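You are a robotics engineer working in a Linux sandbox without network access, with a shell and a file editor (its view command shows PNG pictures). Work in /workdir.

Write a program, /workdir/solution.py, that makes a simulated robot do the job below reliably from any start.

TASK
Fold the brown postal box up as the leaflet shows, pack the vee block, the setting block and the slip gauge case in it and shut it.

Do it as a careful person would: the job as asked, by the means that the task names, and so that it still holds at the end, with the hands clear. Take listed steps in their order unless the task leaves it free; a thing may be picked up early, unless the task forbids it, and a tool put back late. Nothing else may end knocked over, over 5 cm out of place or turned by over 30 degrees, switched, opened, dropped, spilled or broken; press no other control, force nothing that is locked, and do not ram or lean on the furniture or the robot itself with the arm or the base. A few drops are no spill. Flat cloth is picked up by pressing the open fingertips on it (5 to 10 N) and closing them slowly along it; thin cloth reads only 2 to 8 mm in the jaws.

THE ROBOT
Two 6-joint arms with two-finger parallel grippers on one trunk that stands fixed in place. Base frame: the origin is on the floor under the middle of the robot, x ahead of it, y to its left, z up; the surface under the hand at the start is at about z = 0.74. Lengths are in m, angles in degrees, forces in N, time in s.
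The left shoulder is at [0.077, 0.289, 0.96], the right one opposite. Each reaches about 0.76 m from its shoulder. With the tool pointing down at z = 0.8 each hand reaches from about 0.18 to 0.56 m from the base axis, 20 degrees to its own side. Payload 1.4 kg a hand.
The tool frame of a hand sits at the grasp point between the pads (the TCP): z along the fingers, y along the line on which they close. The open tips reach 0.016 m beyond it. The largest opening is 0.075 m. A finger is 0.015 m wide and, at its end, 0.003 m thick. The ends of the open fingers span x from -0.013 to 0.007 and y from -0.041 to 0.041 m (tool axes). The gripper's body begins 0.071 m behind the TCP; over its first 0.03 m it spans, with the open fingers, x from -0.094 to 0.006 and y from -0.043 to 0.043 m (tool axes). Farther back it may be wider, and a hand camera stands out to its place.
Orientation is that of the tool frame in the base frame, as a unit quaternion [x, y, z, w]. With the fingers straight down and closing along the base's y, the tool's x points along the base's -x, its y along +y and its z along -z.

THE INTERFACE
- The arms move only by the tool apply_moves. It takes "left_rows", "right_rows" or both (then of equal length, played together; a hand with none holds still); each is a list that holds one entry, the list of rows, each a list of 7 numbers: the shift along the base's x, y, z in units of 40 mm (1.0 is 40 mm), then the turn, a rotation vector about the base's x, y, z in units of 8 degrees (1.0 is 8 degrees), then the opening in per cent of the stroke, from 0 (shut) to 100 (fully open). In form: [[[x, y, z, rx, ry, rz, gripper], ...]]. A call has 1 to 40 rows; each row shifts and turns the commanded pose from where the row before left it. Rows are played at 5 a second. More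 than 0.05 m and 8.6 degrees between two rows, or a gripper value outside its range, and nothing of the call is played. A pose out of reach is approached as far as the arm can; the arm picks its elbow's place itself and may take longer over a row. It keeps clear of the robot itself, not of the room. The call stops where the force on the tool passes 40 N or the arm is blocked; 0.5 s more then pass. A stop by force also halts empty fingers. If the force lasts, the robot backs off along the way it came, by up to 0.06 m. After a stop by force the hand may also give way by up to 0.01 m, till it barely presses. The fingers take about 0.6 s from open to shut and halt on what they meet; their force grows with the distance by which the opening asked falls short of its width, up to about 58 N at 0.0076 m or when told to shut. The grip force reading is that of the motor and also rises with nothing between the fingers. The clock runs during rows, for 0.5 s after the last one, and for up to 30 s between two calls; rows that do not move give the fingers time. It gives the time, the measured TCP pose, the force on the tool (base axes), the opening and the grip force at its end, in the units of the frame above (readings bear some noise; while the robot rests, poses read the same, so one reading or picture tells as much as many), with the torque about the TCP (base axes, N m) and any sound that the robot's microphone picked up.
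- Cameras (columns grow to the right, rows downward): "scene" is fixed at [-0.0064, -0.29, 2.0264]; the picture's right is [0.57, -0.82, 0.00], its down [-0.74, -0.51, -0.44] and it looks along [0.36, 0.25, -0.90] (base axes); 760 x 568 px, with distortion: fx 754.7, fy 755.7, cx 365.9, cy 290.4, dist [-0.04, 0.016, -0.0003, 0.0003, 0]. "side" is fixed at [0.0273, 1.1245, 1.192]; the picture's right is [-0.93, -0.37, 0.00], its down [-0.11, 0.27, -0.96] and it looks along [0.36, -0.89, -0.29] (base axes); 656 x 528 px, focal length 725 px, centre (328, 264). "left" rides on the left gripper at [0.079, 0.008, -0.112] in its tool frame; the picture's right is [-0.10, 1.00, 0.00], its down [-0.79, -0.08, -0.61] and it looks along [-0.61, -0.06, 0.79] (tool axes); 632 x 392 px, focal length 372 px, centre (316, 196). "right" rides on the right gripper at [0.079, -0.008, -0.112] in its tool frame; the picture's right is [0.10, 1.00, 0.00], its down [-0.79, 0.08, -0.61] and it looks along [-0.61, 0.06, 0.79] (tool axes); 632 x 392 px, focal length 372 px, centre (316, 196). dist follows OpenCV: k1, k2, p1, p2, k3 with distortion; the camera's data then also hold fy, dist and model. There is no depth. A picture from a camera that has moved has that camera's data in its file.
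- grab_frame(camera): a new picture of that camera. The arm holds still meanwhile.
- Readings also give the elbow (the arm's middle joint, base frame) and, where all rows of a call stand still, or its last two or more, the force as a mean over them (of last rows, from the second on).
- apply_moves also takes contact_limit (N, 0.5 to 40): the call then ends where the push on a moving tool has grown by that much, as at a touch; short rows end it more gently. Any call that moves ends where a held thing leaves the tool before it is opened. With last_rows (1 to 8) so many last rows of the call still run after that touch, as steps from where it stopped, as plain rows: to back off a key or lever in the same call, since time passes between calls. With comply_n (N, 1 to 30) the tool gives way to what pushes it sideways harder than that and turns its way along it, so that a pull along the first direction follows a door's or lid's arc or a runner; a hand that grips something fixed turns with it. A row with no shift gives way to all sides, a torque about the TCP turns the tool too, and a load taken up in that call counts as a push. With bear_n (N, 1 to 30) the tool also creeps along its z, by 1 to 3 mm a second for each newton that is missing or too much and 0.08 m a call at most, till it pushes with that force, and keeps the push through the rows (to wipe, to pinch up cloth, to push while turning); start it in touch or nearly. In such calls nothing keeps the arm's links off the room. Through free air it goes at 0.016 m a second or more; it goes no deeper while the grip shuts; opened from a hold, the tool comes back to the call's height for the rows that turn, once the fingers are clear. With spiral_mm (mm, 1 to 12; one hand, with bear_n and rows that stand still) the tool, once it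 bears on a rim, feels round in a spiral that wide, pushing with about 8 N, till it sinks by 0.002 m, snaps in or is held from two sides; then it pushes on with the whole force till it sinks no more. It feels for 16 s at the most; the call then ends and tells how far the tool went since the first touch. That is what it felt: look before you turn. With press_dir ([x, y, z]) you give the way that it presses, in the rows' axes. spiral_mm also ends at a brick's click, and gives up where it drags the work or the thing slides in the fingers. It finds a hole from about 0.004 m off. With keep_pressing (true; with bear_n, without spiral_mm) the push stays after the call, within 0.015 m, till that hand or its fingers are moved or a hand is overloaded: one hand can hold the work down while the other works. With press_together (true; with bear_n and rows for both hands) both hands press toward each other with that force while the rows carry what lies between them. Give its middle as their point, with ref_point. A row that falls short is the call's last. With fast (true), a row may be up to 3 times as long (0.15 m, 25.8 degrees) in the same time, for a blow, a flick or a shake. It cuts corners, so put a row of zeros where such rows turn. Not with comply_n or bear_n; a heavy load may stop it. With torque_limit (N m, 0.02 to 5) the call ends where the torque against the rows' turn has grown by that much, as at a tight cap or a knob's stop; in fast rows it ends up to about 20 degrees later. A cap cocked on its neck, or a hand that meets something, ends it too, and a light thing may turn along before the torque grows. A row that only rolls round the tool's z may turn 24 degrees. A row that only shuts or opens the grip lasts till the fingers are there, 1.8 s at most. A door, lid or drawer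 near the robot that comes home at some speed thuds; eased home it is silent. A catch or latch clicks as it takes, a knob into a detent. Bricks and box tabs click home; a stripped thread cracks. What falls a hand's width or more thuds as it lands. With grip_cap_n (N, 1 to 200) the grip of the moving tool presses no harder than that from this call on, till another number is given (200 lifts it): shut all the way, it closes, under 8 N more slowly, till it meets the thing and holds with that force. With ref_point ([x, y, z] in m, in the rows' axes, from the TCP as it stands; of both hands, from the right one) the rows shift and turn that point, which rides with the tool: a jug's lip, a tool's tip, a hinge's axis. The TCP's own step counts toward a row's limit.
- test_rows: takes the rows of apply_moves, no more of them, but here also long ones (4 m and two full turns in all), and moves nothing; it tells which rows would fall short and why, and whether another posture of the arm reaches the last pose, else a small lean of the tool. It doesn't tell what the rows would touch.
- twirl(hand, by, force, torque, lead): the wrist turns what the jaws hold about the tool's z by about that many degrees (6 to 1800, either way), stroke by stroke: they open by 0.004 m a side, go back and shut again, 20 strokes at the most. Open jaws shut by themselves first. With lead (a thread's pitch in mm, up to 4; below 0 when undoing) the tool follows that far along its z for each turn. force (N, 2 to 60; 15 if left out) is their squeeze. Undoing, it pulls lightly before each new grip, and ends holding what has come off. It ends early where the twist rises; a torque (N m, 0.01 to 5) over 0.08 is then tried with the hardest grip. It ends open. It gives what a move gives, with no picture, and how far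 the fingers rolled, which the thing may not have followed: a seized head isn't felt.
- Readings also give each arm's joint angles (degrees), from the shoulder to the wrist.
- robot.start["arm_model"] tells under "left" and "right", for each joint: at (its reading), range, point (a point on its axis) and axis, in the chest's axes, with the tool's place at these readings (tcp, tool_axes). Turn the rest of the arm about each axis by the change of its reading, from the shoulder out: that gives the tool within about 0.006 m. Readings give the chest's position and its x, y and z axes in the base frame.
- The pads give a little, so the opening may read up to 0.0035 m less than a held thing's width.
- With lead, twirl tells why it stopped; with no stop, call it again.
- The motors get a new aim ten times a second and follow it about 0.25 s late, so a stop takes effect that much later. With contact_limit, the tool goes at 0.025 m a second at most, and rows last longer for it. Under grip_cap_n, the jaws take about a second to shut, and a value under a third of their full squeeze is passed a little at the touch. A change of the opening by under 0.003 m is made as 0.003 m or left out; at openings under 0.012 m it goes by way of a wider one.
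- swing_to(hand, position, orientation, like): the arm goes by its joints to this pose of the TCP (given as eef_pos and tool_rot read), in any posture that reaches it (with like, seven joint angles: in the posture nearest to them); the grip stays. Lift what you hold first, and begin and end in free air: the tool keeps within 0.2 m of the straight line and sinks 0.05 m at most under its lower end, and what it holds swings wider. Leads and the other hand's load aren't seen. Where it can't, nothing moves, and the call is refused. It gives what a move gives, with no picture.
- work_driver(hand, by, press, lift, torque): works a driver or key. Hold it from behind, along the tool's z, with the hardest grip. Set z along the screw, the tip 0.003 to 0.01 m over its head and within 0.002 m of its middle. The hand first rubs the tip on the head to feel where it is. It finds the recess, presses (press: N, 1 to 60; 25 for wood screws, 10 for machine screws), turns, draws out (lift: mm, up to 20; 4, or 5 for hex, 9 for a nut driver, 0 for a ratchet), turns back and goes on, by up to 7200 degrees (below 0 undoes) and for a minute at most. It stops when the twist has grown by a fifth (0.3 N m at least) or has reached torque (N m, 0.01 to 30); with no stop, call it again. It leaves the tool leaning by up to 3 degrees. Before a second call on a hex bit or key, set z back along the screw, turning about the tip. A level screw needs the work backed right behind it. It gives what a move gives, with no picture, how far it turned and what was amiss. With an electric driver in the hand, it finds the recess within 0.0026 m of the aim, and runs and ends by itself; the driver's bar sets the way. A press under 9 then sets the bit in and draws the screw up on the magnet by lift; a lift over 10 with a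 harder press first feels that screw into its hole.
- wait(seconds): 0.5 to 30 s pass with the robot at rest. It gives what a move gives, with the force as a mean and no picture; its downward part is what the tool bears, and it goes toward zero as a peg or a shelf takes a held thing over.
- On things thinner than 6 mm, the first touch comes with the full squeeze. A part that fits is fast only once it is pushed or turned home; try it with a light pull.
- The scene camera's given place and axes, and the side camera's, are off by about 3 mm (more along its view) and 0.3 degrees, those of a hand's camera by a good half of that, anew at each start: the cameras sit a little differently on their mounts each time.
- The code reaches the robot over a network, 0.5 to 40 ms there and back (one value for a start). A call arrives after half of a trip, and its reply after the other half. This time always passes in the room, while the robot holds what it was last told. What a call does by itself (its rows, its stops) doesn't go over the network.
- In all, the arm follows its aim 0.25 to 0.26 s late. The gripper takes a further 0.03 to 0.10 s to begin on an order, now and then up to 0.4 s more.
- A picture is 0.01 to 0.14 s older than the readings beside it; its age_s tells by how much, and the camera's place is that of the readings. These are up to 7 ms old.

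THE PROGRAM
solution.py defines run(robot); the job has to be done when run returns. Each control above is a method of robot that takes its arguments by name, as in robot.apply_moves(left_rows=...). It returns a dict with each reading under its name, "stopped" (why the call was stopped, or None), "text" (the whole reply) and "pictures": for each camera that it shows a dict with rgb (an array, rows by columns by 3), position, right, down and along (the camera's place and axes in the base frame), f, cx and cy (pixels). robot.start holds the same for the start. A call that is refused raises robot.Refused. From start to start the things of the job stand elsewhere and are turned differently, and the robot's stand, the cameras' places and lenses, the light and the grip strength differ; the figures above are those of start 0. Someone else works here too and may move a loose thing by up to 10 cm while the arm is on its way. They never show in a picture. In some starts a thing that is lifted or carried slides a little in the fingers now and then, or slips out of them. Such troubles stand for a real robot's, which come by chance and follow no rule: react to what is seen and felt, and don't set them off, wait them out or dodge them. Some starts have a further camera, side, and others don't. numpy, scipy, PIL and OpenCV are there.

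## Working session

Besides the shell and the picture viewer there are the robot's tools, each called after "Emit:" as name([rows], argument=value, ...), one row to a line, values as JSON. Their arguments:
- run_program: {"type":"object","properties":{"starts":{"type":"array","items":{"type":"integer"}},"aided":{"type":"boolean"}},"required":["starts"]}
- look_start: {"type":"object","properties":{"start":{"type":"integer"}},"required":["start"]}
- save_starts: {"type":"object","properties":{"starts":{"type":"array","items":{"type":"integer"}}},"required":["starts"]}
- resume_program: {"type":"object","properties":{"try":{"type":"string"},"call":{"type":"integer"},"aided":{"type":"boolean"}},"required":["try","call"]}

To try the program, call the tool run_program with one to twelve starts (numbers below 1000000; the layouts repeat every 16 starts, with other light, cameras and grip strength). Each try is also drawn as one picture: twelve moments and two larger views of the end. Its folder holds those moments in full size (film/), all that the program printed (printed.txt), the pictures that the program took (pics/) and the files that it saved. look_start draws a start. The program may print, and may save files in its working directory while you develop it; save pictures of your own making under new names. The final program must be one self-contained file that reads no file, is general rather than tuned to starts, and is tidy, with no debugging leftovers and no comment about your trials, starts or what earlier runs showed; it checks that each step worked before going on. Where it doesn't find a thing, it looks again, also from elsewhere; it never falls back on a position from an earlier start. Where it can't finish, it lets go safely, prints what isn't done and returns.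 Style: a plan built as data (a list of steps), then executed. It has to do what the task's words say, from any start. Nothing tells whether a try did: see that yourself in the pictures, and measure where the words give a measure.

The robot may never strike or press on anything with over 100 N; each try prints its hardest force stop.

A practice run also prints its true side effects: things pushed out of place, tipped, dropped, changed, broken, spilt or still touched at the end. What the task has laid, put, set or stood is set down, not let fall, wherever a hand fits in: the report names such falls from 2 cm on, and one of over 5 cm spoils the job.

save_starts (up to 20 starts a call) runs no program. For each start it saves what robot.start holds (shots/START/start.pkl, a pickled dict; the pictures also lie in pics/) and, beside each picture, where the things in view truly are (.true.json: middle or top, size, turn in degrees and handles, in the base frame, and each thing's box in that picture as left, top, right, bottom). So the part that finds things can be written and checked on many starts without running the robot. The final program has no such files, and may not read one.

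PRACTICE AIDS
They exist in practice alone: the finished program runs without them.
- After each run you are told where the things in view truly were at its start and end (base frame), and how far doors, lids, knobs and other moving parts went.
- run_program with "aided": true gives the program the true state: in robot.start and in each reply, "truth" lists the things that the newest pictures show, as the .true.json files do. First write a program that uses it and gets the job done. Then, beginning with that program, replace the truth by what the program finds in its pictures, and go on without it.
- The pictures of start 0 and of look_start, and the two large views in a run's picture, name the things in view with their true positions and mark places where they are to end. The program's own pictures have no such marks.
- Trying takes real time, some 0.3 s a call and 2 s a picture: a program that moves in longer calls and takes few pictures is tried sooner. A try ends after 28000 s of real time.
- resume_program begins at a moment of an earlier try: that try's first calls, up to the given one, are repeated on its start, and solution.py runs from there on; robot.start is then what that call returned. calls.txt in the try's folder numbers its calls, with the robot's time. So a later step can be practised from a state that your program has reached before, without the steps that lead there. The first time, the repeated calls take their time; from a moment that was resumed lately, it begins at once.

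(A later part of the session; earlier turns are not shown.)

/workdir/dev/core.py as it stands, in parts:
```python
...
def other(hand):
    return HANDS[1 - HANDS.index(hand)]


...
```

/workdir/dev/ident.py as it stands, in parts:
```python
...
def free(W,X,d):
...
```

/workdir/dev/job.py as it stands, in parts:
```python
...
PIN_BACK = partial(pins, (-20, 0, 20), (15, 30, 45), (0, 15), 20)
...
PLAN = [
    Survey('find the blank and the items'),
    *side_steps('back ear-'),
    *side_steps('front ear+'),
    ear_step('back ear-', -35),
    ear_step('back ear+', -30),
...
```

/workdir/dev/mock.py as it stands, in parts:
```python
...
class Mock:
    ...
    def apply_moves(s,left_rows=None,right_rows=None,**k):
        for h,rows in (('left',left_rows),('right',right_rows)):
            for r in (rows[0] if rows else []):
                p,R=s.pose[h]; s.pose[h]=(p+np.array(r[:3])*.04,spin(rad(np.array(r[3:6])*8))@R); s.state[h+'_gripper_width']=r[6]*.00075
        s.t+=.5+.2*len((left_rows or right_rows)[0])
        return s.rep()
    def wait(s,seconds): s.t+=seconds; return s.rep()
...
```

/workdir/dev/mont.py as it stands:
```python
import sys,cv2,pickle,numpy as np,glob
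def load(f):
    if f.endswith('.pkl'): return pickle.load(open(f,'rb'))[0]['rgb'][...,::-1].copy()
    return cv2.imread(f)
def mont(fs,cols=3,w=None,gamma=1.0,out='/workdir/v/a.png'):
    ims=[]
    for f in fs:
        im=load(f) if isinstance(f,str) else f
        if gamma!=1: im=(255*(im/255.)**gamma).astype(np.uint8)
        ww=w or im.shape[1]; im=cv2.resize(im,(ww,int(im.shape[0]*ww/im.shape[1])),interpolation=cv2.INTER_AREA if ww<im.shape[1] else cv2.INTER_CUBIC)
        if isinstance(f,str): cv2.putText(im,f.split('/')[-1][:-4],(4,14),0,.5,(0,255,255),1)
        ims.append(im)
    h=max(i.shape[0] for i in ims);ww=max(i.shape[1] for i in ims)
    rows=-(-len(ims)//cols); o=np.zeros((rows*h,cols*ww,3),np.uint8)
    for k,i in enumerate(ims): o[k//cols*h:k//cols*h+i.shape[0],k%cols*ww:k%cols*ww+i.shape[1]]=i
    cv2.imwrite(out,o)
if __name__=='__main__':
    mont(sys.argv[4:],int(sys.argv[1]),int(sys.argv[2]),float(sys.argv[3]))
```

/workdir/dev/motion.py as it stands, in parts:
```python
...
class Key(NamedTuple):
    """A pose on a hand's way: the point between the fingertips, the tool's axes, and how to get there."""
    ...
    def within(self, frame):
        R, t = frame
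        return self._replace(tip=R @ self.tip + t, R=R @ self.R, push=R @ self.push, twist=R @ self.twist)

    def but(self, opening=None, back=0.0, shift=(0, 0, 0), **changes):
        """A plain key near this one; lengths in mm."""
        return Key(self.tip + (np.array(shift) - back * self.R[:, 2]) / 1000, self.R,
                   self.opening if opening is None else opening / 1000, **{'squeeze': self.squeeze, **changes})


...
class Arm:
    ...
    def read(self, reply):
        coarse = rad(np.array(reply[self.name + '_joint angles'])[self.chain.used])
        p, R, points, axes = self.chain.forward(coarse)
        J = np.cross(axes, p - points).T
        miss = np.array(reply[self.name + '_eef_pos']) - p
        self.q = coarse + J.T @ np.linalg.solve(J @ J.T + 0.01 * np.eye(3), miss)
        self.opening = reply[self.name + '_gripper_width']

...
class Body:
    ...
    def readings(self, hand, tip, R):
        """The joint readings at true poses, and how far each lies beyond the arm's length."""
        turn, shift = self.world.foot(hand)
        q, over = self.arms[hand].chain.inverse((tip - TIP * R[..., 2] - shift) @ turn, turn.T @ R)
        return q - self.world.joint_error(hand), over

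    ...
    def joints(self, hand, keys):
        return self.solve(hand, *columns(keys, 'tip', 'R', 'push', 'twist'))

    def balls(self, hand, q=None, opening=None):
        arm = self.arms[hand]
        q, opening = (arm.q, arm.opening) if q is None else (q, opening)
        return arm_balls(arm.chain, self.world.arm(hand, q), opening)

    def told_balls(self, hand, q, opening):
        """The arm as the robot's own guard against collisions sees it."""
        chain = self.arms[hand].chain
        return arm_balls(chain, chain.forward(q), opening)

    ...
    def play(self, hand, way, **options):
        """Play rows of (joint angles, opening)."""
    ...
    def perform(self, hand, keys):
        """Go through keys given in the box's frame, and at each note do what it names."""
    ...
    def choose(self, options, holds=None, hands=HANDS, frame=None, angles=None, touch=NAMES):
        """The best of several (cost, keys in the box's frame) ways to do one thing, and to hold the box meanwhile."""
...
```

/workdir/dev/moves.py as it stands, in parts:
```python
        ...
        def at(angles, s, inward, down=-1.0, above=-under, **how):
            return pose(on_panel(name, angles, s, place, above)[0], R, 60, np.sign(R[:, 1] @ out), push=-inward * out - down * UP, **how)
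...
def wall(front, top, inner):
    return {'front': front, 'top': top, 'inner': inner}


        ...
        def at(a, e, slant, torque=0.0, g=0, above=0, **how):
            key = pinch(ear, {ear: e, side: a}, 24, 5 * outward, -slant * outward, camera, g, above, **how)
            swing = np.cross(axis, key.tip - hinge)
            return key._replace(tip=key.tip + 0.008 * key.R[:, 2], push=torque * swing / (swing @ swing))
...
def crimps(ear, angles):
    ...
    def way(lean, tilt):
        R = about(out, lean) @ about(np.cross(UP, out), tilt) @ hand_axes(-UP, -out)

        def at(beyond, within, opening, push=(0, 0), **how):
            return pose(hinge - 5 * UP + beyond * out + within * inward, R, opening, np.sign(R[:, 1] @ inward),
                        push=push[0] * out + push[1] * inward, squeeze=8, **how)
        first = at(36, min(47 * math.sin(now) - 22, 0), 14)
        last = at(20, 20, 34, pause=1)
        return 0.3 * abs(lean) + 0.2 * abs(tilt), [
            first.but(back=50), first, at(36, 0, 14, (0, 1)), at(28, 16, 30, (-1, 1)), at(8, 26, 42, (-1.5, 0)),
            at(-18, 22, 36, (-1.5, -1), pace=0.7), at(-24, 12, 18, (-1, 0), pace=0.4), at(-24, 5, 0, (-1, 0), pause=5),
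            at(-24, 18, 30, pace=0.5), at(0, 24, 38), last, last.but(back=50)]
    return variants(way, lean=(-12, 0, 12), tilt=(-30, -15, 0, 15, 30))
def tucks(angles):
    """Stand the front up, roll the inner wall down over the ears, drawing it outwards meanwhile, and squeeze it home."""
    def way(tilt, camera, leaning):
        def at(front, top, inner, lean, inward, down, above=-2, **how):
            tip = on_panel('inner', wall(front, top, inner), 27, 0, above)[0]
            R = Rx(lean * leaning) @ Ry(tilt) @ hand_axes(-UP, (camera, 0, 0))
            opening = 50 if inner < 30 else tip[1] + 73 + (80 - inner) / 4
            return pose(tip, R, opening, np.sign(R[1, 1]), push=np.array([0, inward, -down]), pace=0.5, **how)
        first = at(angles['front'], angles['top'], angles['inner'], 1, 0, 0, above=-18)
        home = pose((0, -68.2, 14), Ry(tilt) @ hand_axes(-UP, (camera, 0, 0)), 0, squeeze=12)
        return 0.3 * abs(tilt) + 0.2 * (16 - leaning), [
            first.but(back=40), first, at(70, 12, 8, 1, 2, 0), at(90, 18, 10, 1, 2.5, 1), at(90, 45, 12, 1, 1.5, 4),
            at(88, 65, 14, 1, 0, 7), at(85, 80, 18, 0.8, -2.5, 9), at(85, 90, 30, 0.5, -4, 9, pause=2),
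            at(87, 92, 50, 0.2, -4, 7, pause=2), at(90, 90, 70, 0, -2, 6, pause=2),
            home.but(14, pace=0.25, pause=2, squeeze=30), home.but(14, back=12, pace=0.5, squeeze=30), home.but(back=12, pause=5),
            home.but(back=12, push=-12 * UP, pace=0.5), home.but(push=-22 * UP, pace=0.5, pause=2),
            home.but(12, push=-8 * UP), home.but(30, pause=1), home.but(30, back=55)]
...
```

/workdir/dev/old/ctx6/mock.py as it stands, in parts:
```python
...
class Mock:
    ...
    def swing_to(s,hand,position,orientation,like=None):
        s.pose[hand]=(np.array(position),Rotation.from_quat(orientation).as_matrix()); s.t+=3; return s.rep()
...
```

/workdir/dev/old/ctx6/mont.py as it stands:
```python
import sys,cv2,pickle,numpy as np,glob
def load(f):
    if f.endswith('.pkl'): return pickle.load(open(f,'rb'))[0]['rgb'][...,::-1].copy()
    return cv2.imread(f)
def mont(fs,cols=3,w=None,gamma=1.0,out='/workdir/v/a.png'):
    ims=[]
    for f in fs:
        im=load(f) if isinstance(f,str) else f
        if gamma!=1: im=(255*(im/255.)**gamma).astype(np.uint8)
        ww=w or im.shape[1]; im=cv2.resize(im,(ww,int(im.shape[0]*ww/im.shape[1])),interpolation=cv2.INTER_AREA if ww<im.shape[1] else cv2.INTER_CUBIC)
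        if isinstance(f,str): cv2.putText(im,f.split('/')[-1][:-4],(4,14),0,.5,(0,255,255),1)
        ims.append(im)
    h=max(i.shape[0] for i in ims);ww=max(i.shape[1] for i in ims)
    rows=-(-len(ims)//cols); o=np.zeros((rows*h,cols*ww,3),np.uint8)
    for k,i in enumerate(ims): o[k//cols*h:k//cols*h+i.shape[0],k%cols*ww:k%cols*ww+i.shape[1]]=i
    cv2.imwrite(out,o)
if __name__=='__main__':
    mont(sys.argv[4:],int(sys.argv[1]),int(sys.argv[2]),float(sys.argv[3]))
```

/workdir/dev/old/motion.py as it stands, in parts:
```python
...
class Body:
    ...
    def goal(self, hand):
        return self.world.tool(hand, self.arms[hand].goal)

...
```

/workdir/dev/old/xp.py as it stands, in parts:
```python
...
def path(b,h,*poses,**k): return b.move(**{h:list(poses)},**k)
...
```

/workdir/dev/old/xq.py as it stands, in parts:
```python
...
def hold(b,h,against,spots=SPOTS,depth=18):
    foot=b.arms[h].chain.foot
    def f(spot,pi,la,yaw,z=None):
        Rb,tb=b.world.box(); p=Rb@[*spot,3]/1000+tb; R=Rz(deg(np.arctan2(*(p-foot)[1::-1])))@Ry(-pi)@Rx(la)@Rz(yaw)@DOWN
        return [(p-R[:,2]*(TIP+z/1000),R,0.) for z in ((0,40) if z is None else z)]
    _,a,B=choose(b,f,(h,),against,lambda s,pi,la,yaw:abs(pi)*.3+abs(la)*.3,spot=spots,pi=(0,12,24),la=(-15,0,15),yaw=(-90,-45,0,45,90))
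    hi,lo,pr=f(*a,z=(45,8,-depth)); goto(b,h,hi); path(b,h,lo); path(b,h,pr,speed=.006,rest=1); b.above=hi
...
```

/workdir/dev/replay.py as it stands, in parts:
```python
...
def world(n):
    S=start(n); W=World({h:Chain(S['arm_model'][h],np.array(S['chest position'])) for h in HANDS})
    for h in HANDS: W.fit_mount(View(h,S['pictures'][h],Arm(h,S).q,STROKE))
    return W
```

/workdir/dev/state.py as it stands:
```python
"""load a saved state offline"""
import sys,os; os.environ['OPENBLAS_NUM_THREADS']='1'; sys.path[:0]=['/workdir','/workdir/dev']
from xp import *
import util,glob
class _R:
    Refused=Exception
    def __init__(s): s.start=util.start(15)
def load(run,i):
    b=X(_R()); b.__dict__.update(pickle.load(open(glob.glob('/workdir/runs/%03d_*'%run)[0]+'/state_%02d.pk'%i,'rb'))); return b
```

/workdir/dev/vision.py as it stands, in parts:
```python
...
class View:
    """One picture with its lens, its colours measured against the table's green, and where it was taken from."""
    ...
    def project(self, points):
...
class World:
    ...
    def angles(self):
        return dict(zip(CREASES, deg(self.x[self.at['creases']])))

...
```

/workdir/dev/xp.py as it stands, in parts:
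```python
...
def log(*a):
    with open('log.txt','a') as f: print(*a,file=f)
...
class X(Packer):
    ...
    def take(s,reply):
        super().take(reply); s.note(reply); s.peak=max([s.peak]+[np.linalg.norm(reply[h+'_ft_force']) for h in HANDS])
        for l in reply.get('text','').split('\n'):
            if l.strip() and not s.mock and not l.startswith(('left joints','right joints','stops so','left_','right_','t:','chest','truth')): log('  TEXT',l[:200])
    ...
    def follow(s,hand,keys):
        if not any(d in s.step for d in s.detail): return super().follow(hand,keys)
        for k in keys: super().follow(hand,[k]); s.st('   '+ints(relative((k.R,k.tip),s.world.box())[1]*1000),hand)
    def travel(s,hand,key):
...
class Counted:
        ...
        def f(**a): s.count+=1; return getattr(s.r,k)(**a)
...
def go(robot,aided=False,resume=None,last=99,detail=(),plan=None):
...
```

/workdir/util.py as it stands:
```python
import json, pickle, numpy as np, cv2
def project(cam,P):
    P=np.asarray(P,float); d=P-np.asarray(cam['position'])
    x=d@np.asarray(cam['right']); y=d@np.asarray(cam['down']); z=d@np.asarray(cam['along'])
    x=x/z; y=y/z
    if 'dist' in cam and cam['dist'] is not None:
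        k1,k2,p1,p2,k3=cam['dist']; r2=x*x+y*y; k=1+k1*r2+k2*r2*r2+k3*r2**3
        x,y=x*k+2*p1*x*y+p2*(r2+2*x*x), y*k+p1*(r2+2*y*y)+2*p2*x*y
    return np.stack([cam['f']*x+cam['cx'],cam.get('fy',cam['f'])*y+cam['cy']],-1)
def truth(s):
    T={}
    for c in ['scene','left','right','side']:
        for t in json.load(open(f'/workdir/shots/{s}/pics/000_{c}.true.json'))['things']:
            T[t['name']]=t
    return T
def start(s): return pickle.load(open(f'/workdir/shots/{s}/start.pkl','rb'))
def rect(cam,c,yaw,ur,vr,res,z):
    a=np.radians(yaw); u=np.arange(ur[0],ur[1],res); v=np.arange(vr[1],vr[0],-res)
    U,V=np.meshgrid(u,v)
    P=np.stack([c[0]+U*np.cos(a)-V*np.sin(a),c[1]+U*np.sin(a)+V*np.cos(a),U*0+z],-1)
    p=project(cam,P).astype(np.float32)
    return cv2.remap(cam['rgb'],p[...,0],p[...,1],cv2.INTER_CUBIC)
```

```bash
cd /workdir && python3 - <<'E'
p='dev/moves.py'; s=open(p).read()
s=s.replace("""            first.but(back=40), first, at(70, 12, 8, 1, 2, 0), at(90, 18, 10, 1, 2.5, 1), at(90, 45, 12, 1, 1.5, 4),
            at(88, 65, 14, 1, 0, 7), at(85, 80, 18, 0.8, -2.5, 9), at(85, 90, 30, 0.5, -4, 9, pause=2),
            at(87, 92, 50, 0.2, -4, 7, pause=2),""","""            first.but(back=40), first, at(70, 8, 5, 1, 2, 0), at(90, 16, 12, 1, 5, 1, pause=2), at(90, 32, 19, 1, 5, 3),
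            at(90, 45, 27, 1, 2, 5.5), at(88, 62, 32, 0.8, -1.5, 9), at(86, 78, 40, 0.5, -4, 9, pause=2),
            at(87, 92, 50, 0.2, -4, 7, pause=2),""").replace("wall(front, top, inner), 27, 0, above)","wall(front, top, inner), 26, 0, above)").replace("opening = 50 if inner < 30 else","opening = 50 if inner < 35 else")
s=s.replace("""        last = at(20, 20, 34, pause=1)
""","""        free, last = at(20, 20, 34, pause=1), at(-40, 12, 24).but(shift=6 * UP)
""").replace("""at(0, 24, 38), last, last.but(back=50)]""","""at(0, 24, 38), free, free.but(back=32), last.but(back=26), last,
            last.but(shift=10.5 * inward, push=3.5 * inward, pause=2), last, last.but(back=45)]""")
open(p,'w').write(s)
E
cat > solution.py <<'E'
import sys; sys.path[:0]=['/workdir/dev','/workdir']
from xp import *
def run(robot):
    go(robot, aided=True, resume=('076_start15',15), detail=('roll the',), plan=[s._replace(tries=1 if 'roll' in s.what else 2) if isinstance(s,Fold) else s for s in PLAN])
E
```

```text
(no output)
```

Emit:
resume_program(try="076_start15", call=242, aided=true)

```text
start 15: the program ran to its end; ended at 536 s after 26 calls; force stops 1, the hardest at 40 N; side effects: none; picture: runs/078_start15/film.png
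truly, at the start (base frame, m): brown postal box middle [0.428, 0.008, 0.741], turned -45.0 degrees; vee block middle [0.608, -0.138, 0.752], turned -61.0 degrees; brown postal box inside top [0.429, 0.009, 0.743], turned -45.0 degrees; setting block middle [0.703, -0.279, 0.75], turned 60.0 degrees; slip gauge case middle [0.664, -0.053, 0.751], turned 60.0 degrees; brown postal box left side middle [0.357, 0.08, 0.741], turned to 0.0 degrees (shut 90.0, open 0.0); brown postal box left front ear middle [0.292, 0.015, 0.741], turned to 0.0 degrees (shut 90.0, open 0.0); brown postal box inner wall middle [0.332, -0.087, 0.741], turned to -0.0 degrees (shut 90.0, open 0.0); brown postal box right front ear middle [0.434, -0.128, 0.741], turned to 0.0 degrees (shut 90.0, open 0.0); brown postal box left back ear middle [0.422, 0.143, 0.741], turned to 0.0 degrees (shut 90.0, open 0.0); brown postal box wall top middle [0.348, -0.071, 0.741], turned to -0.0 degrees (shut 90.0, open 0.0); brown postal box front wall middle [0.364, -0.056, 0.741], turned to -0.0 degrees (shut 90.0, open 0.0); brown postal box back wall middle [0.493, 0.072, 0.741], turned to -0.0 degrees (shut 90.0, open 0.0); brown postal box right side middle [0.499, -0.063, 0.741], turned to 0.0 degrees (shut 90.0, open 0.0); brown postal box left lid wing middle [0.491, 0.199, 0.741], turned to 0.0 degrees (shut 90.0, open 0.0); brown postal box lid middle [0.554, 0.132, 0.741], turned to -0.0 degrees (shut 90.0, open 0.0)
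truly, at the end (base frame, m): brown postal box middle [0.407, 0.104, 0.742], turned 22.0 degrees; vee block middle [0.608, -0.138, 0.752], turned -61.0 degrees; brown postal box inside top [0.406, 0.106, 0.743], turned 22.0 degrees; setting block middle [0.703, -0.279, 0.75], turned 60.0 degrees; slip gauge case middle [0.664, -0.053, 0.751], turned 60.0 degrees; brown postal box lid flap middle [0.31, 0.343, 0.741], turned to 0.0 degrees (shut 90.0, open 0.0); brown postal box lid middle [0.341, 0.268, 0.742], turned to -0.0 degrees (shut 90.0, open 0.0); brown postal box right lid wing middle [0.424, 0.304, 0.742], turned to 0.0 degrees (shut 90.0, open 0.0); brown postal box left lid wing middle [0.255, 0.236, 0.742], turned to 0.1 degrees (shut 90.0, open 0.0); brown postal box back wall middle [0.373, 0.189, 0.742], turned to -0.0 degrees (shut 90.0, open 0.0); brown postal box right back ear middle [0.435, 0.192, 0.76], turned to 82.8 degrees (shut 90.0, open 0.0); brown postal box left back ear middle [0.325, 0.147, 0.76], turned to 84.8 degrees (shut 90.0, open 0.0); brown postal box right side middle [0.482, 0.135, 0.761], turned to 90.8 degrees (shut 90.0, open 0.0); brown postal box left side middle [0.331, 0.074, 0.761], turned to 89.9 degrees (shut 90.0, open 0.0); brown postal box left front ear middle [0.379, 0.018, 0.76], turned to 86.6 degrees (shut 90.0, open 0.0); brown postal box wall top middle [0.442, 0.017, 0.775], turned to 54.4 degrees (shut 90.0, open 0.0)
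truly, parts that move: brown postal box left side turns from 90 (shut) to 0 (open) degrees: 0 at the start, 0 to 90 on the way, 89.9 at the end; brown postal box left front ear turns from 90 (shut) to 0 (open) degrees: 0 at the start, 0 to 113.9 on the way, 86.6 at the end; brown postal box inner wall turns from 90 (shut) to 0 (open) degrees: -0 at the start, -0 to 58.3 on the way, 28.5 at the end; brown postal box right front ear turns from 90 (shut) to 0 (open) degrees: 0 at the start, 0 to 100.5 on the way, 87.3 at the end; brown postal box left back ear turns from 90 (shut) to 0 (open) degrees: 0 at the start, 0 to 84.9 on the way, 84.8 at the end; brown postal box wall top turns from 90 (shut) to 0 (open) degrees: -0 at the start, -0 to 97.8 on the way, 54.4 at the end; brown postal box front wall turns from 90 (shut) to 0 (open) degrees: -0 at the start, -0 to 91.9 on the way, 51.1 at the end; brown postal box back wall turns from 90 (shut) to 0 (open) degrees: -0 at the start, -0 to -0 on the way, -0 at the end
left: ['roll the inner wall over']
```

```bash
cd /workdir && cat runs/078_start15/log.txt
```

```text
15 roll the inner wall over  t=495.9 call=242 real=0
  Fold.do.ways right room 16 merit 106 (box 28) #5 (406,106,22)
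   (-20,30,7) l d(-1,0,-2) F(1,-1,-0) g0 box(0,0,0) s-=87 fr=45
   (-20,30,3) l d(-3,6,-3) F(-1,0,-20) g0 box(0,0,0) 
   (-8,-169,71) r d(-1,-3,-2) F(0,0,0) g50 box(0,0,0) 
   (0,-158,34) r d(-1,-5,-0) F(0,0,-1) g50 box(0,0,0) 
   (0,-115,63) r d(-2,4,-1) F(0,0,0) g50 box(0,0,0) fe-=88 fr=77 tp=3 in=2
   (0,-83,63) r d(-3,3,-1) F(0,3,-1) g50 box(0,0,0) s-=85 fe-=111 fe+=100 fr=92 tp=15 in=11
   (0,-73,56) r d(-3,3,-1) F(0,4,-3) g50 box(0,0,0) fe-=114 tp=35
   (0,-67,47) r d(-3,0,-3) F(0,1,-5) g50 box(0,0,0) fe-=105 tp=56
   (0,-65,39) r d(-3,-6,-11) F(-1,-3,-6) g50 box(0,0,0) s-=90 s+=91 fe-=89 fe+=93 fr=86 tp=96 in=14
   (0,-63,30) r d(-3,-12,-10) F(-1,-4,-7) g40 box(0,0,0) fe+=90 fr=87 tp=93 in=50
   (0,-64,21) r d(-5,-7,-9) F(0,-4,-5) g32 box(0,0,0) tp=98 in=58
  TEXT stopped in row 2 (left hand): the force on the tool passed its limit at 40 N (the readings are from after the stop); the commanded pose is now the measured one
roll the inner wall over: stopped in row 2 (left hand): the force on the tool passed its limit at 40 N (the readings are from after the stop); the commanded pose is now the measured one
   (-4,-65,12) r d(0,1,-0) F(0,0,-0) g36 box(1,-2,0) tp=96 in=47
   (-10,-67,67) r d(-2,-4,-4) F(0,0,1) g36 box(0,-3,0) fe-=87 fe+=87 fr=51 tp=54 in=28
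   (-19,30,3) l d(36,-61,48) F(0,5,-9) g15 box(0,-3,0) 
   (-19,41,56) l d(36,-62,51) F(0,5,-9) g15 box(0,-3,0) 
  TEXT left hand out of reach, approached as far as the arm can: row 7 (row 7: joint 4 at its end (1 is at the shoulder); short by 0.027 m and 9.0 degrees)
  realign left (-2,4,6)
    => i83 box(0,-3,0) s-=90 s+=91 fe-=87 fr=51 tp=54 in=29 peak 25
LEFT ['roll the inner wall over'] t=535 real=44
```

```bash
cd /workdir && ls runs/078_start15 runs/078_start15/film runs/078_start15/pics | head -60; tail -28 runs/078_start15/calls.txt | cut -c1-150
```

```text
runs/078_start15:
calls.txt
film
film.png
i083.pk
log.txt
pics
printed.txt
solution.py
state_15.pk
v082.pk
v083.pk
v084.pk
v085.pk

runs/078_start15/film:
00_496s.png
01_496s.png
02_522s.png
03_522s.png
04_522s.png
05_522s.png
06_535s.png
07_535s.png
08_535s.png
09_535s.png
10_536s.png
11_536s.png

runs/078_start15/pics:
285_right.json
285_right.png
290_right.json
290_right.png
310_scene.json
310_scene.png
311_left.json
311_left.png
312_right.json
312_right.png
241 495.8 s grab_frame
242 495.9 s grab_frame
243 500.0 s apply_moves
244 501.4 s apply_moves
245 503.3 s apply_moves
246 506.1 s apply_moves
247 506.1 s grab_frame
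248 507.0 s apply_moves
249 508.9 s apply_moves
250 511.3 s apply_moves
251 513.4 s apply_moves
252 514.6 s apply_moves
253 515.7 s apply_moves
254 517.1 s apply_moves
255 518.4 s apply_moves
256 519.8 s apply_moves
257 520.5 s apply_moves
258 522.0 s apply_moves
259 523.6 s apply_moves
260 526.8 s apply_moves
261 529.3 s apply_moves
262 530.9 s apply_moves
263 532.8 s apply_moves
264 534.4 s apply_moves
265 535.3 s apply_moves
266 535.3 s grab_frame
267 535.4 s grab_frame
268 535.5 s grab_frame
```

```bash
cd /workdir && python3 dev/mont.py 2 640 0.7 runs/078_start15/film/02_522s.png runs/078_start15/pics/290_right.png
```

```text
(no output)
```

View /workdir/v/a.png

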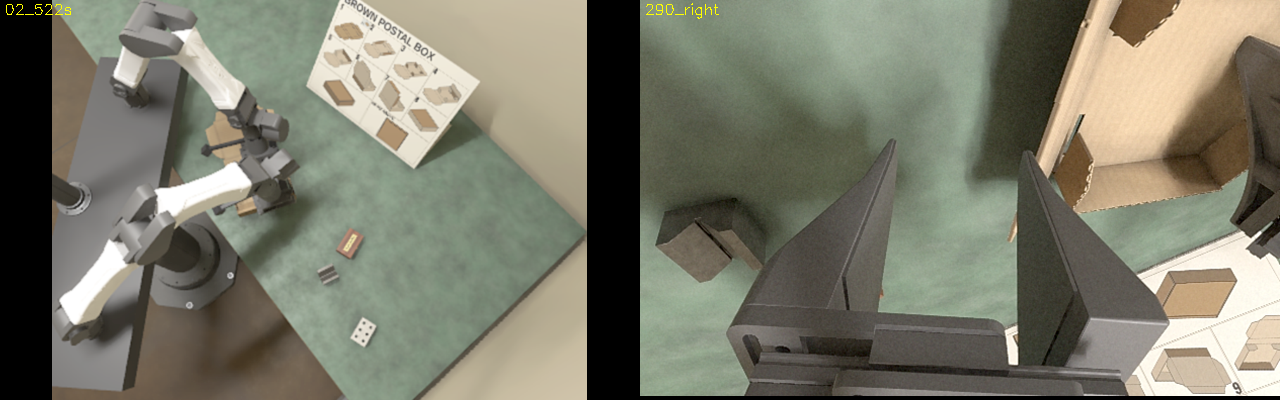

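```bash
cd /workdir && python3 - <<'E'
import sys; sys.path[:0]=['/workdir/dev']
from state import *
b=load(78,15); W=tucks(b.world.angles()); ch=b.choose(W,PIN_BACK(),angles=wall(90,90,90)); print(ch[:4]); F=b.world.box()
pk=ch.hold[-1].within(F); print('pin',ch.hold[-1].tip*1000,ch.hold[-1].R[:,2]*100,ch.hold[-1].R[:,0]*100)
ql=b.readings('left',pk.tip,pk.R)[0]; L=b.balls('left',ql,0.); Lt=b.told_balls('left',b.joints('left',[pk])[0][0],0.); print(deg(ql),b.joints('left',[pk]))
for k in W[ch.index][1][6:13]:
    k=k.within(F); q=b.readings('right',k.tip,k.R)[0]; R=b.balls('right',q,k.opening); Rt=b.told_balls('right',b.joints('right',[k])[0][0],k.opening)
    o=[]
    for A,B in ((R,L),(Rt,Lt)):
        D=cdist(A,B)-RADII[:,None]-RADII; i,j=np.unravel_index(D.argmin(),D.shape); o+=['%.0f'%(D.min()*1000),i-32,j-32]
    print(*o,deg(q))
v=View('scene',util.start(15)['pictures']['scene']); b.world.aim(v)
im=cv2.imread('runs/078_start15/film/02_522s.png'); print(im.shape,v.size)
E
```

```text
(np.float64(105.71795290468894), np.float64(15.717952904688943), 'right', np.int64(5))
pin [-20.  30.   3.] [  0.  -37.5 -92.7] [-100.    0.    0.]
[ 16.4  36.5 116.   17.1  74.1  38.8] (array([[0.3, 0.7, 2.1, 0.3, 1.5, 0.6]]), array([36.2]))
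47 -23 5 90 -17 17 [37.4 56.8 63.1 46.4 79.9 22.3]
43 -23 5 90 17 17 [39.4 59.1 59.9 48.6 84.8 23.1]
38 4 5 75 17 17 [40.9 61.6 56.8 50.7 89.6 23.5]
33 4 5 59 17 17 [42.  63.4 54.2 52.6 92.8 23.9]
36 4 5 56 6 17 [41.6 63.1 55.1 51.9 92.7 23.6]
38 4 5 55 6 17 [41.7 61.5 55.6 53.1 92.7 23.6]
38 4 5 55 6 17 [41.7 61.5 55.6 53.1 92.7 23.6]
(400, 640, 3) [760 568]
```

```bash
cd /workdir && python3 - <<'E'
import sys; sys.path[:0]=['/workdir/dev']
from state import *
b=load(78,15); W=tucks(b.world.angles()); ch=b.choose(W,PIN_BACK(),angles=wall(90,90,90)); F=b.world.box()
pk=ch.hold[-1].within(F)
ql=b.readings('left',pk.tip,pk.R)[0]; L=b.balls('left',ql,0.)
k=W[ch.index][1][8]; k=k._replace(tip=k.tip+[-.005,-.003,-.009]).within(F); q=b.readings('right',k.tip,k.R)[0]; R=b.balls('right',q,k.opening)
D=cdist(R,L)-RADII[:,None]-RADII; print((D[-11:-6,-11:-6]*1000).round())
v=View('scene',util.start(15)['pictures']['scene']); b.world.aim(v)
im=cv2.imread('runs/078_start15/film/02_522s.png'); s=400/568; z=5
im=cv2.resize(im[85:235,180:320],None,fx=z,fy=z,interpolation=cv2.INTER_CUBIC); im=(255*(im/255.)**.6).astype(np.uint8); o=im.copy()
for B,c in ((L,(0,255,255)),(R,(255,128,0))):
    for p,r in zip(B[32:],RADII[32:]):
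        x=(v.project(p)*s+[52.5-180,-85])*z; cv2.circle(o,(int(x[0]),int(x[1])),int(r*v.f[0]/((p-v.t)@v.R[:,2])*s*z),c,1)
cv2.imwrite('v/a.png',np.hstack([im,o]))
E
```

```text
[[107. 105.  90. 275. 237.]
 [114. 105. 104. 251. 212.]
 [ 87.  92.  49. 296. 254.]
 [300. 283. 320. 288. 282.]
 [276. 255. 294. 262. 247.]]
```

View /workdir/v/a.png

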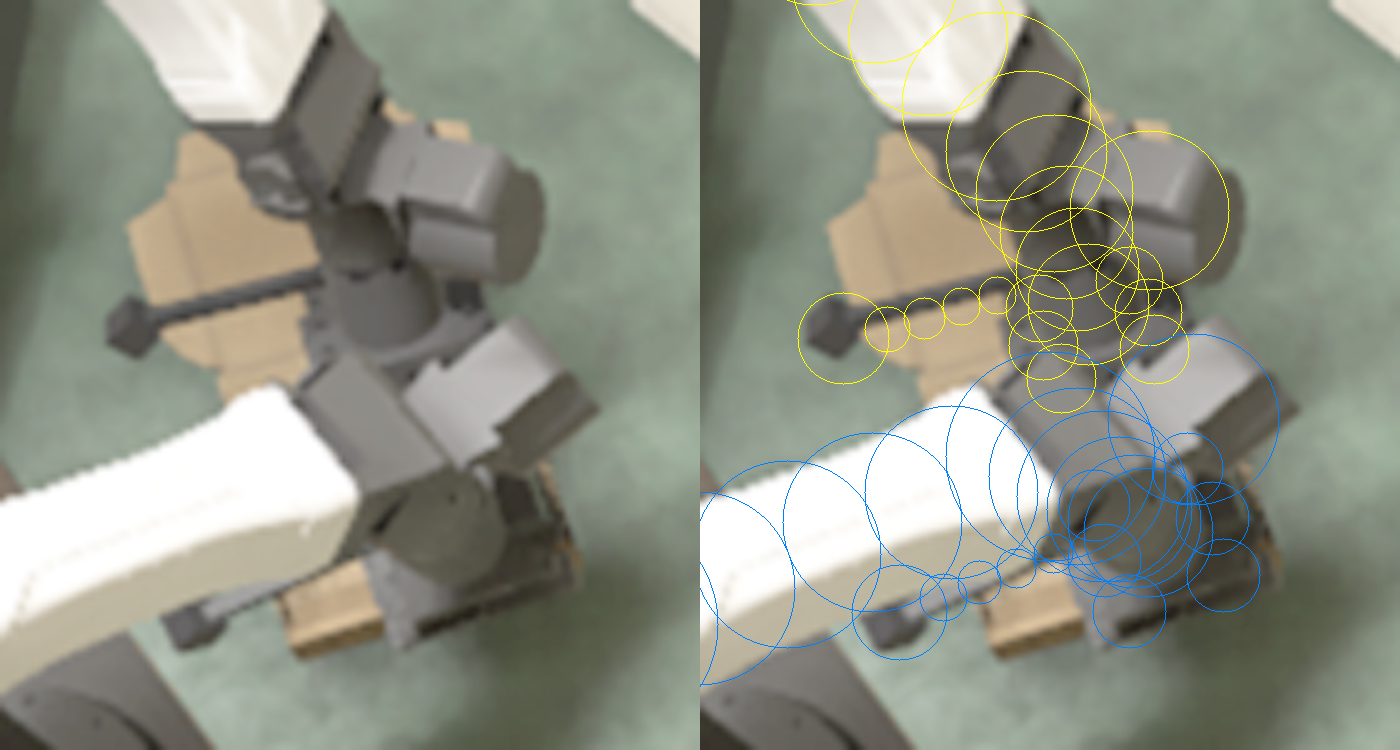

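```bash
cd /workdir && cat > solution.py <<'E'
import sys; sys.path[:0]=['/workdir/dev','/workdir']
from xp import *
def run(robot):
    b=go(robot, aided=True, resume=('076_start15',15), last=14)
    def wig(h,tag):
        a=b.arms[h]; g=a.goal.copy(); o=[]
        for s in (1,-1):
            b.play(h,[(g+s*rad(3),.075)]*2+[(g+s*rad(1),.075)]+[(g,.075)]*3); o.append(deg(a.q-g))
        log(tag,*o)
    def swing(h):
        a=b.arms[h]; t=b.reply['t']
        b.take(b.robot.swing_to(hand=h,position=a.command[0].tolist(),orientation=Rotation.from_matrix(a.command[1]).as_quat().tolist(),like=b.reply[h+'_joint angles'])); log('swing',b.reply['t']-t,deg(a.q-a.goal))
    h='left'
    wig(h,'base'); swing(h); wig(h,'swung')
    b.take(b.robot.apply_moves(left_rows=[[[.5,-.5,.3,.5,0,.5,100]]])); wig(h,'shifted'); swing(h); wig(h,'swung')
    # does a stop of the moving hand reset the pin?
    ch=b.choose(tucks(b.world.angles()),PIN_BACK(),angles=wall(90,90,90)); hand,idle=ch.hand,other(ch.hand)
    b.travel(idle, ch.hold[0].within(b.world.box())); b.perform(idle, ch.hold[1:]); log('pinned',b.reply['left_ft_force'])
    k=Key(np.array([.42,-.13,.76]),DOWN,0); b.travel(hand,k); log('pinned',b.reply['left_ft_force'])
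    try: b.play(hand,[(b.joints(hand,[k.but(shift=-d*UP)])[0][0],0) for d in range(0,50,5)],contact_limit=6)
    except Trouble as t: log('T',b.reply['left_ft_force'])
    b.take(b.robot.wait(seconds=1)); log('after touch',b.reply['left_ft_force'])
    try: b.follow(hand,[k.but(shift=-20*UP,push=-48*UP,pace=.5)])
    except Trouble as t: log('T',b.reply['left_ft_force'])
    b.take(b.robot.wait(seconds=1)); log('after stop',b.reply['left_ft_force'],b.reply['right_ft_force'])
E
```

```text
(no output)
```

Emit:
resume_program(try="076_start15", call=242, aided=true)

```text
start 15: the program ran to its end; ended at 533 s after 18 calls; force stops 1, the hardest at 40 N; side effects: post box is still touched; picture: runs/079_start15/film.png
truly, at the start (base frame, m): brown postal box middle [0.428, 0.008, 0.741], turned -45.0 degrees; vee block middle [0.608, -0.138, 0.752], turned -61.0 degrees; brown postal box inside top [0.429, 0.009, 0.743], turned -45.0 degrees; setting block middle [0.703, -0.279, 0.75], turned 60.0 degrees; slip gauge case middle [0.664, -0.053, 0.751], turned 60.0 degrees; brown postal box left side middle [0.357, 0.08, 0.741], turned to 0.0 degrees (shut 90.0, open 0.0); brown postal box left front ear middle [0.292, 0.015, 0.741], turned to 0.0 degrees (shut 90.0, open 0.0); brown postal box inner wall middle [0.332, -0.087, 0.741], turned to -0.0 degrees (shut 90.0, open 0.0); brown postal box right front ear middle [0.434, -0.128, 0.741], turned to 0.0 degrees (shut 90.0, open 0.0); brown postal box left back ear middle [0.422, 0.143, 0.741], turned to 0.0 degrees (shut 90.0, open 0.0); brown postal box wall top middle [0.348, -0.071, 0.741], turned to -0.0 degrees (shut 90.0, open 0.0); brown postal box front wall middle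 [0.364, -0.056, 0.741], turned to -0.0 degrees (shut 90.0, open 0.0); brown postal box back wall middle [0.493, 0.072, 0.741], turned to -0.0 degrees (shut 90.0, open 0.0); brown postal box right side middle [0.499, -0.063, 0.741], turned to 0.0 degrees (shut 90.0, open 0.0); brown postal box left lid wing middle [0.491, 0.199, 0.741], turned to 0.0 degrees (shut 90.0, open 0.0); brown postal box lid middle [0.554, 0.132, 0.741], turned to -0.0 degrees (shut 90.0, open 0.0)
truly, at the end (base frame, m): brown postal box middle [0.406, 0.106, 0.741], turned 22.0 degrees; vee block middle [0.608, -0.138, 0.752], turned -61.0 degrees; brown postal box inside top [0.406, 0.107, 0.743], turned 22.0 degrees; setting block middle [0.703, -0.279, 0.75], turned 60.0 degrees; slip gauge case middle [0.664, -0.053, 0.751], turned 60.0 degrees; brown postal box left back ear middle [0.323, 0.148, 0.762], turned to 84.9 degrees (shut 90.0, open 0.0); brown postal box back wall middle [0.372, 0.19, 0.742], turned to 0.0 degrees (shut 90.0, open 0.0); brown postal box left side middle [0.33, 0.075, 0.761], turned to 86.6 degrees (shut 90.0, open 0.0); brown postal box right back ear middle [0.438, 0.195, 0.763], turned to 82.9 degrees (shut 90.0, open 0.0); brown postal box left front ear middle [0.378, 0.018, 0.762], turned to 82.7 degrees (shut 90.0, open 0.0); brown postal box right side middle [0.484, 0.138, 0.76], turned to 81.0 degrees (shut 90.0, open 0.0); brown postal box front wall middle [0.438, 0.027, 0.755], turned to 44.6 degrees (shut 90.0, open 0.0); brown postal box inner wall middle [0.45, -0.002, 0.787], turned to 1.4 degrees (shut 90.0, open 0.0); brown postal box right front ear middle [0.489, 0.065, 0.764], turned to 87.3 degrees (shut 90.0, open 0.0); brown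 postal box lid middle [0.34, 0.269, 0.742], turned to -0.0 degrees (shut 90.0, open 0.0); brown postal box wall top middle [0.444, 0.012, 0.771], turned to 1.4 degrees (shut 90.0, open 0.0)
truly, parts that move: brown postal box left side turns from 90 (shut) to 0 (open) degrees: 0 at the start, 0 to 86.6 on the way, 86.6 at the end; brown postal box left front ear turns from 90 (shut) to 0 (open) degrees: 0 at the start, 0 to 82.7 on the way, 82.7 at the end; brown postal box inner wall turns from 90 (shut) to 0 (open) degrees: -0 at the start, -0 to 1.4 on the way, 1.4 at the end; brown postal box right front ear turns from 90 (shut) to 0 (open) degrees: 0 at the start, 0 to 87.3 on the way, 87.3 at the end; brown postal box left back ear turns from 90 (shut) to 0 (open) degrees: 0 at the start, 0 to 84.9 on the way, 84.9 at the end; brown postal box wall top turns from 90 (shut) to 0 (open) degrees: -0 at the start, -0 to 1.4 on the way, 1.4 at the end; brown postal box front wall turns from 90 (shut) to 0 (open) degrees: -0 at the start, -0 to 44.7 on the way, 44.6 at the end; brown postal box back wall turns from 90 (shut) to 0 (open) degrees: -0 at the start, -0 to -0 on the way, 0 at the end
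left: []
```

```bash
cd /workdir && cat runs/079_start15/log.txt
```

```text
LEFT [] t=496 real=0
base [-0.1 -0.2 -1.2 -0.5 -0.5 -0.7] [ 0.2  0.6  0.4 -0.4 -0.  -0.3]
swing 0.7000000000000455 [ 0.2  0.6  0.4 -0.   0.4  0.1]
swung [-0.1 -0.4 -1.  -0.1 -0.1 -0.3] [0.2 0.6 0.8 0.3 0.5 0.1]
shifted [ 7.1  1.2 -5.5 -0.9  3.4 11.5] [ 6.9  2.3 -3.5 -0.3  3.2 11.4]
swing 0.8000000000000114 [0.6 1.9 0.2 0.1 1.8 2.7]
swung [ 0.1 -0.3 -0.9  0.1 -0.   0. ] [0.2 0.5 0.7 0.3 0.3 0.2]
pinned [-2.0, 1.2, 25.9]
pinned [-1.9, 2.0, 25.2]
  TEXT stopped in row 8 (right hand): the force on the tool changed by as much as was asked; the commanded pose now lies on the row's line, as far along as the tool got
T [0.8, 1.0, 2.4]
after touch [-0.5, -0.5, 1.9]
  TEXT stopped in row 28 (right hand): the force on the tool passed its limit at 40 N (the readings are from after the stop); the commanded pose is now the measured one
T [0.1, 0.8, 2.1]
after stop [0.4, 0.1, 1.0] [-0.9, 0.3, 2.5]
```

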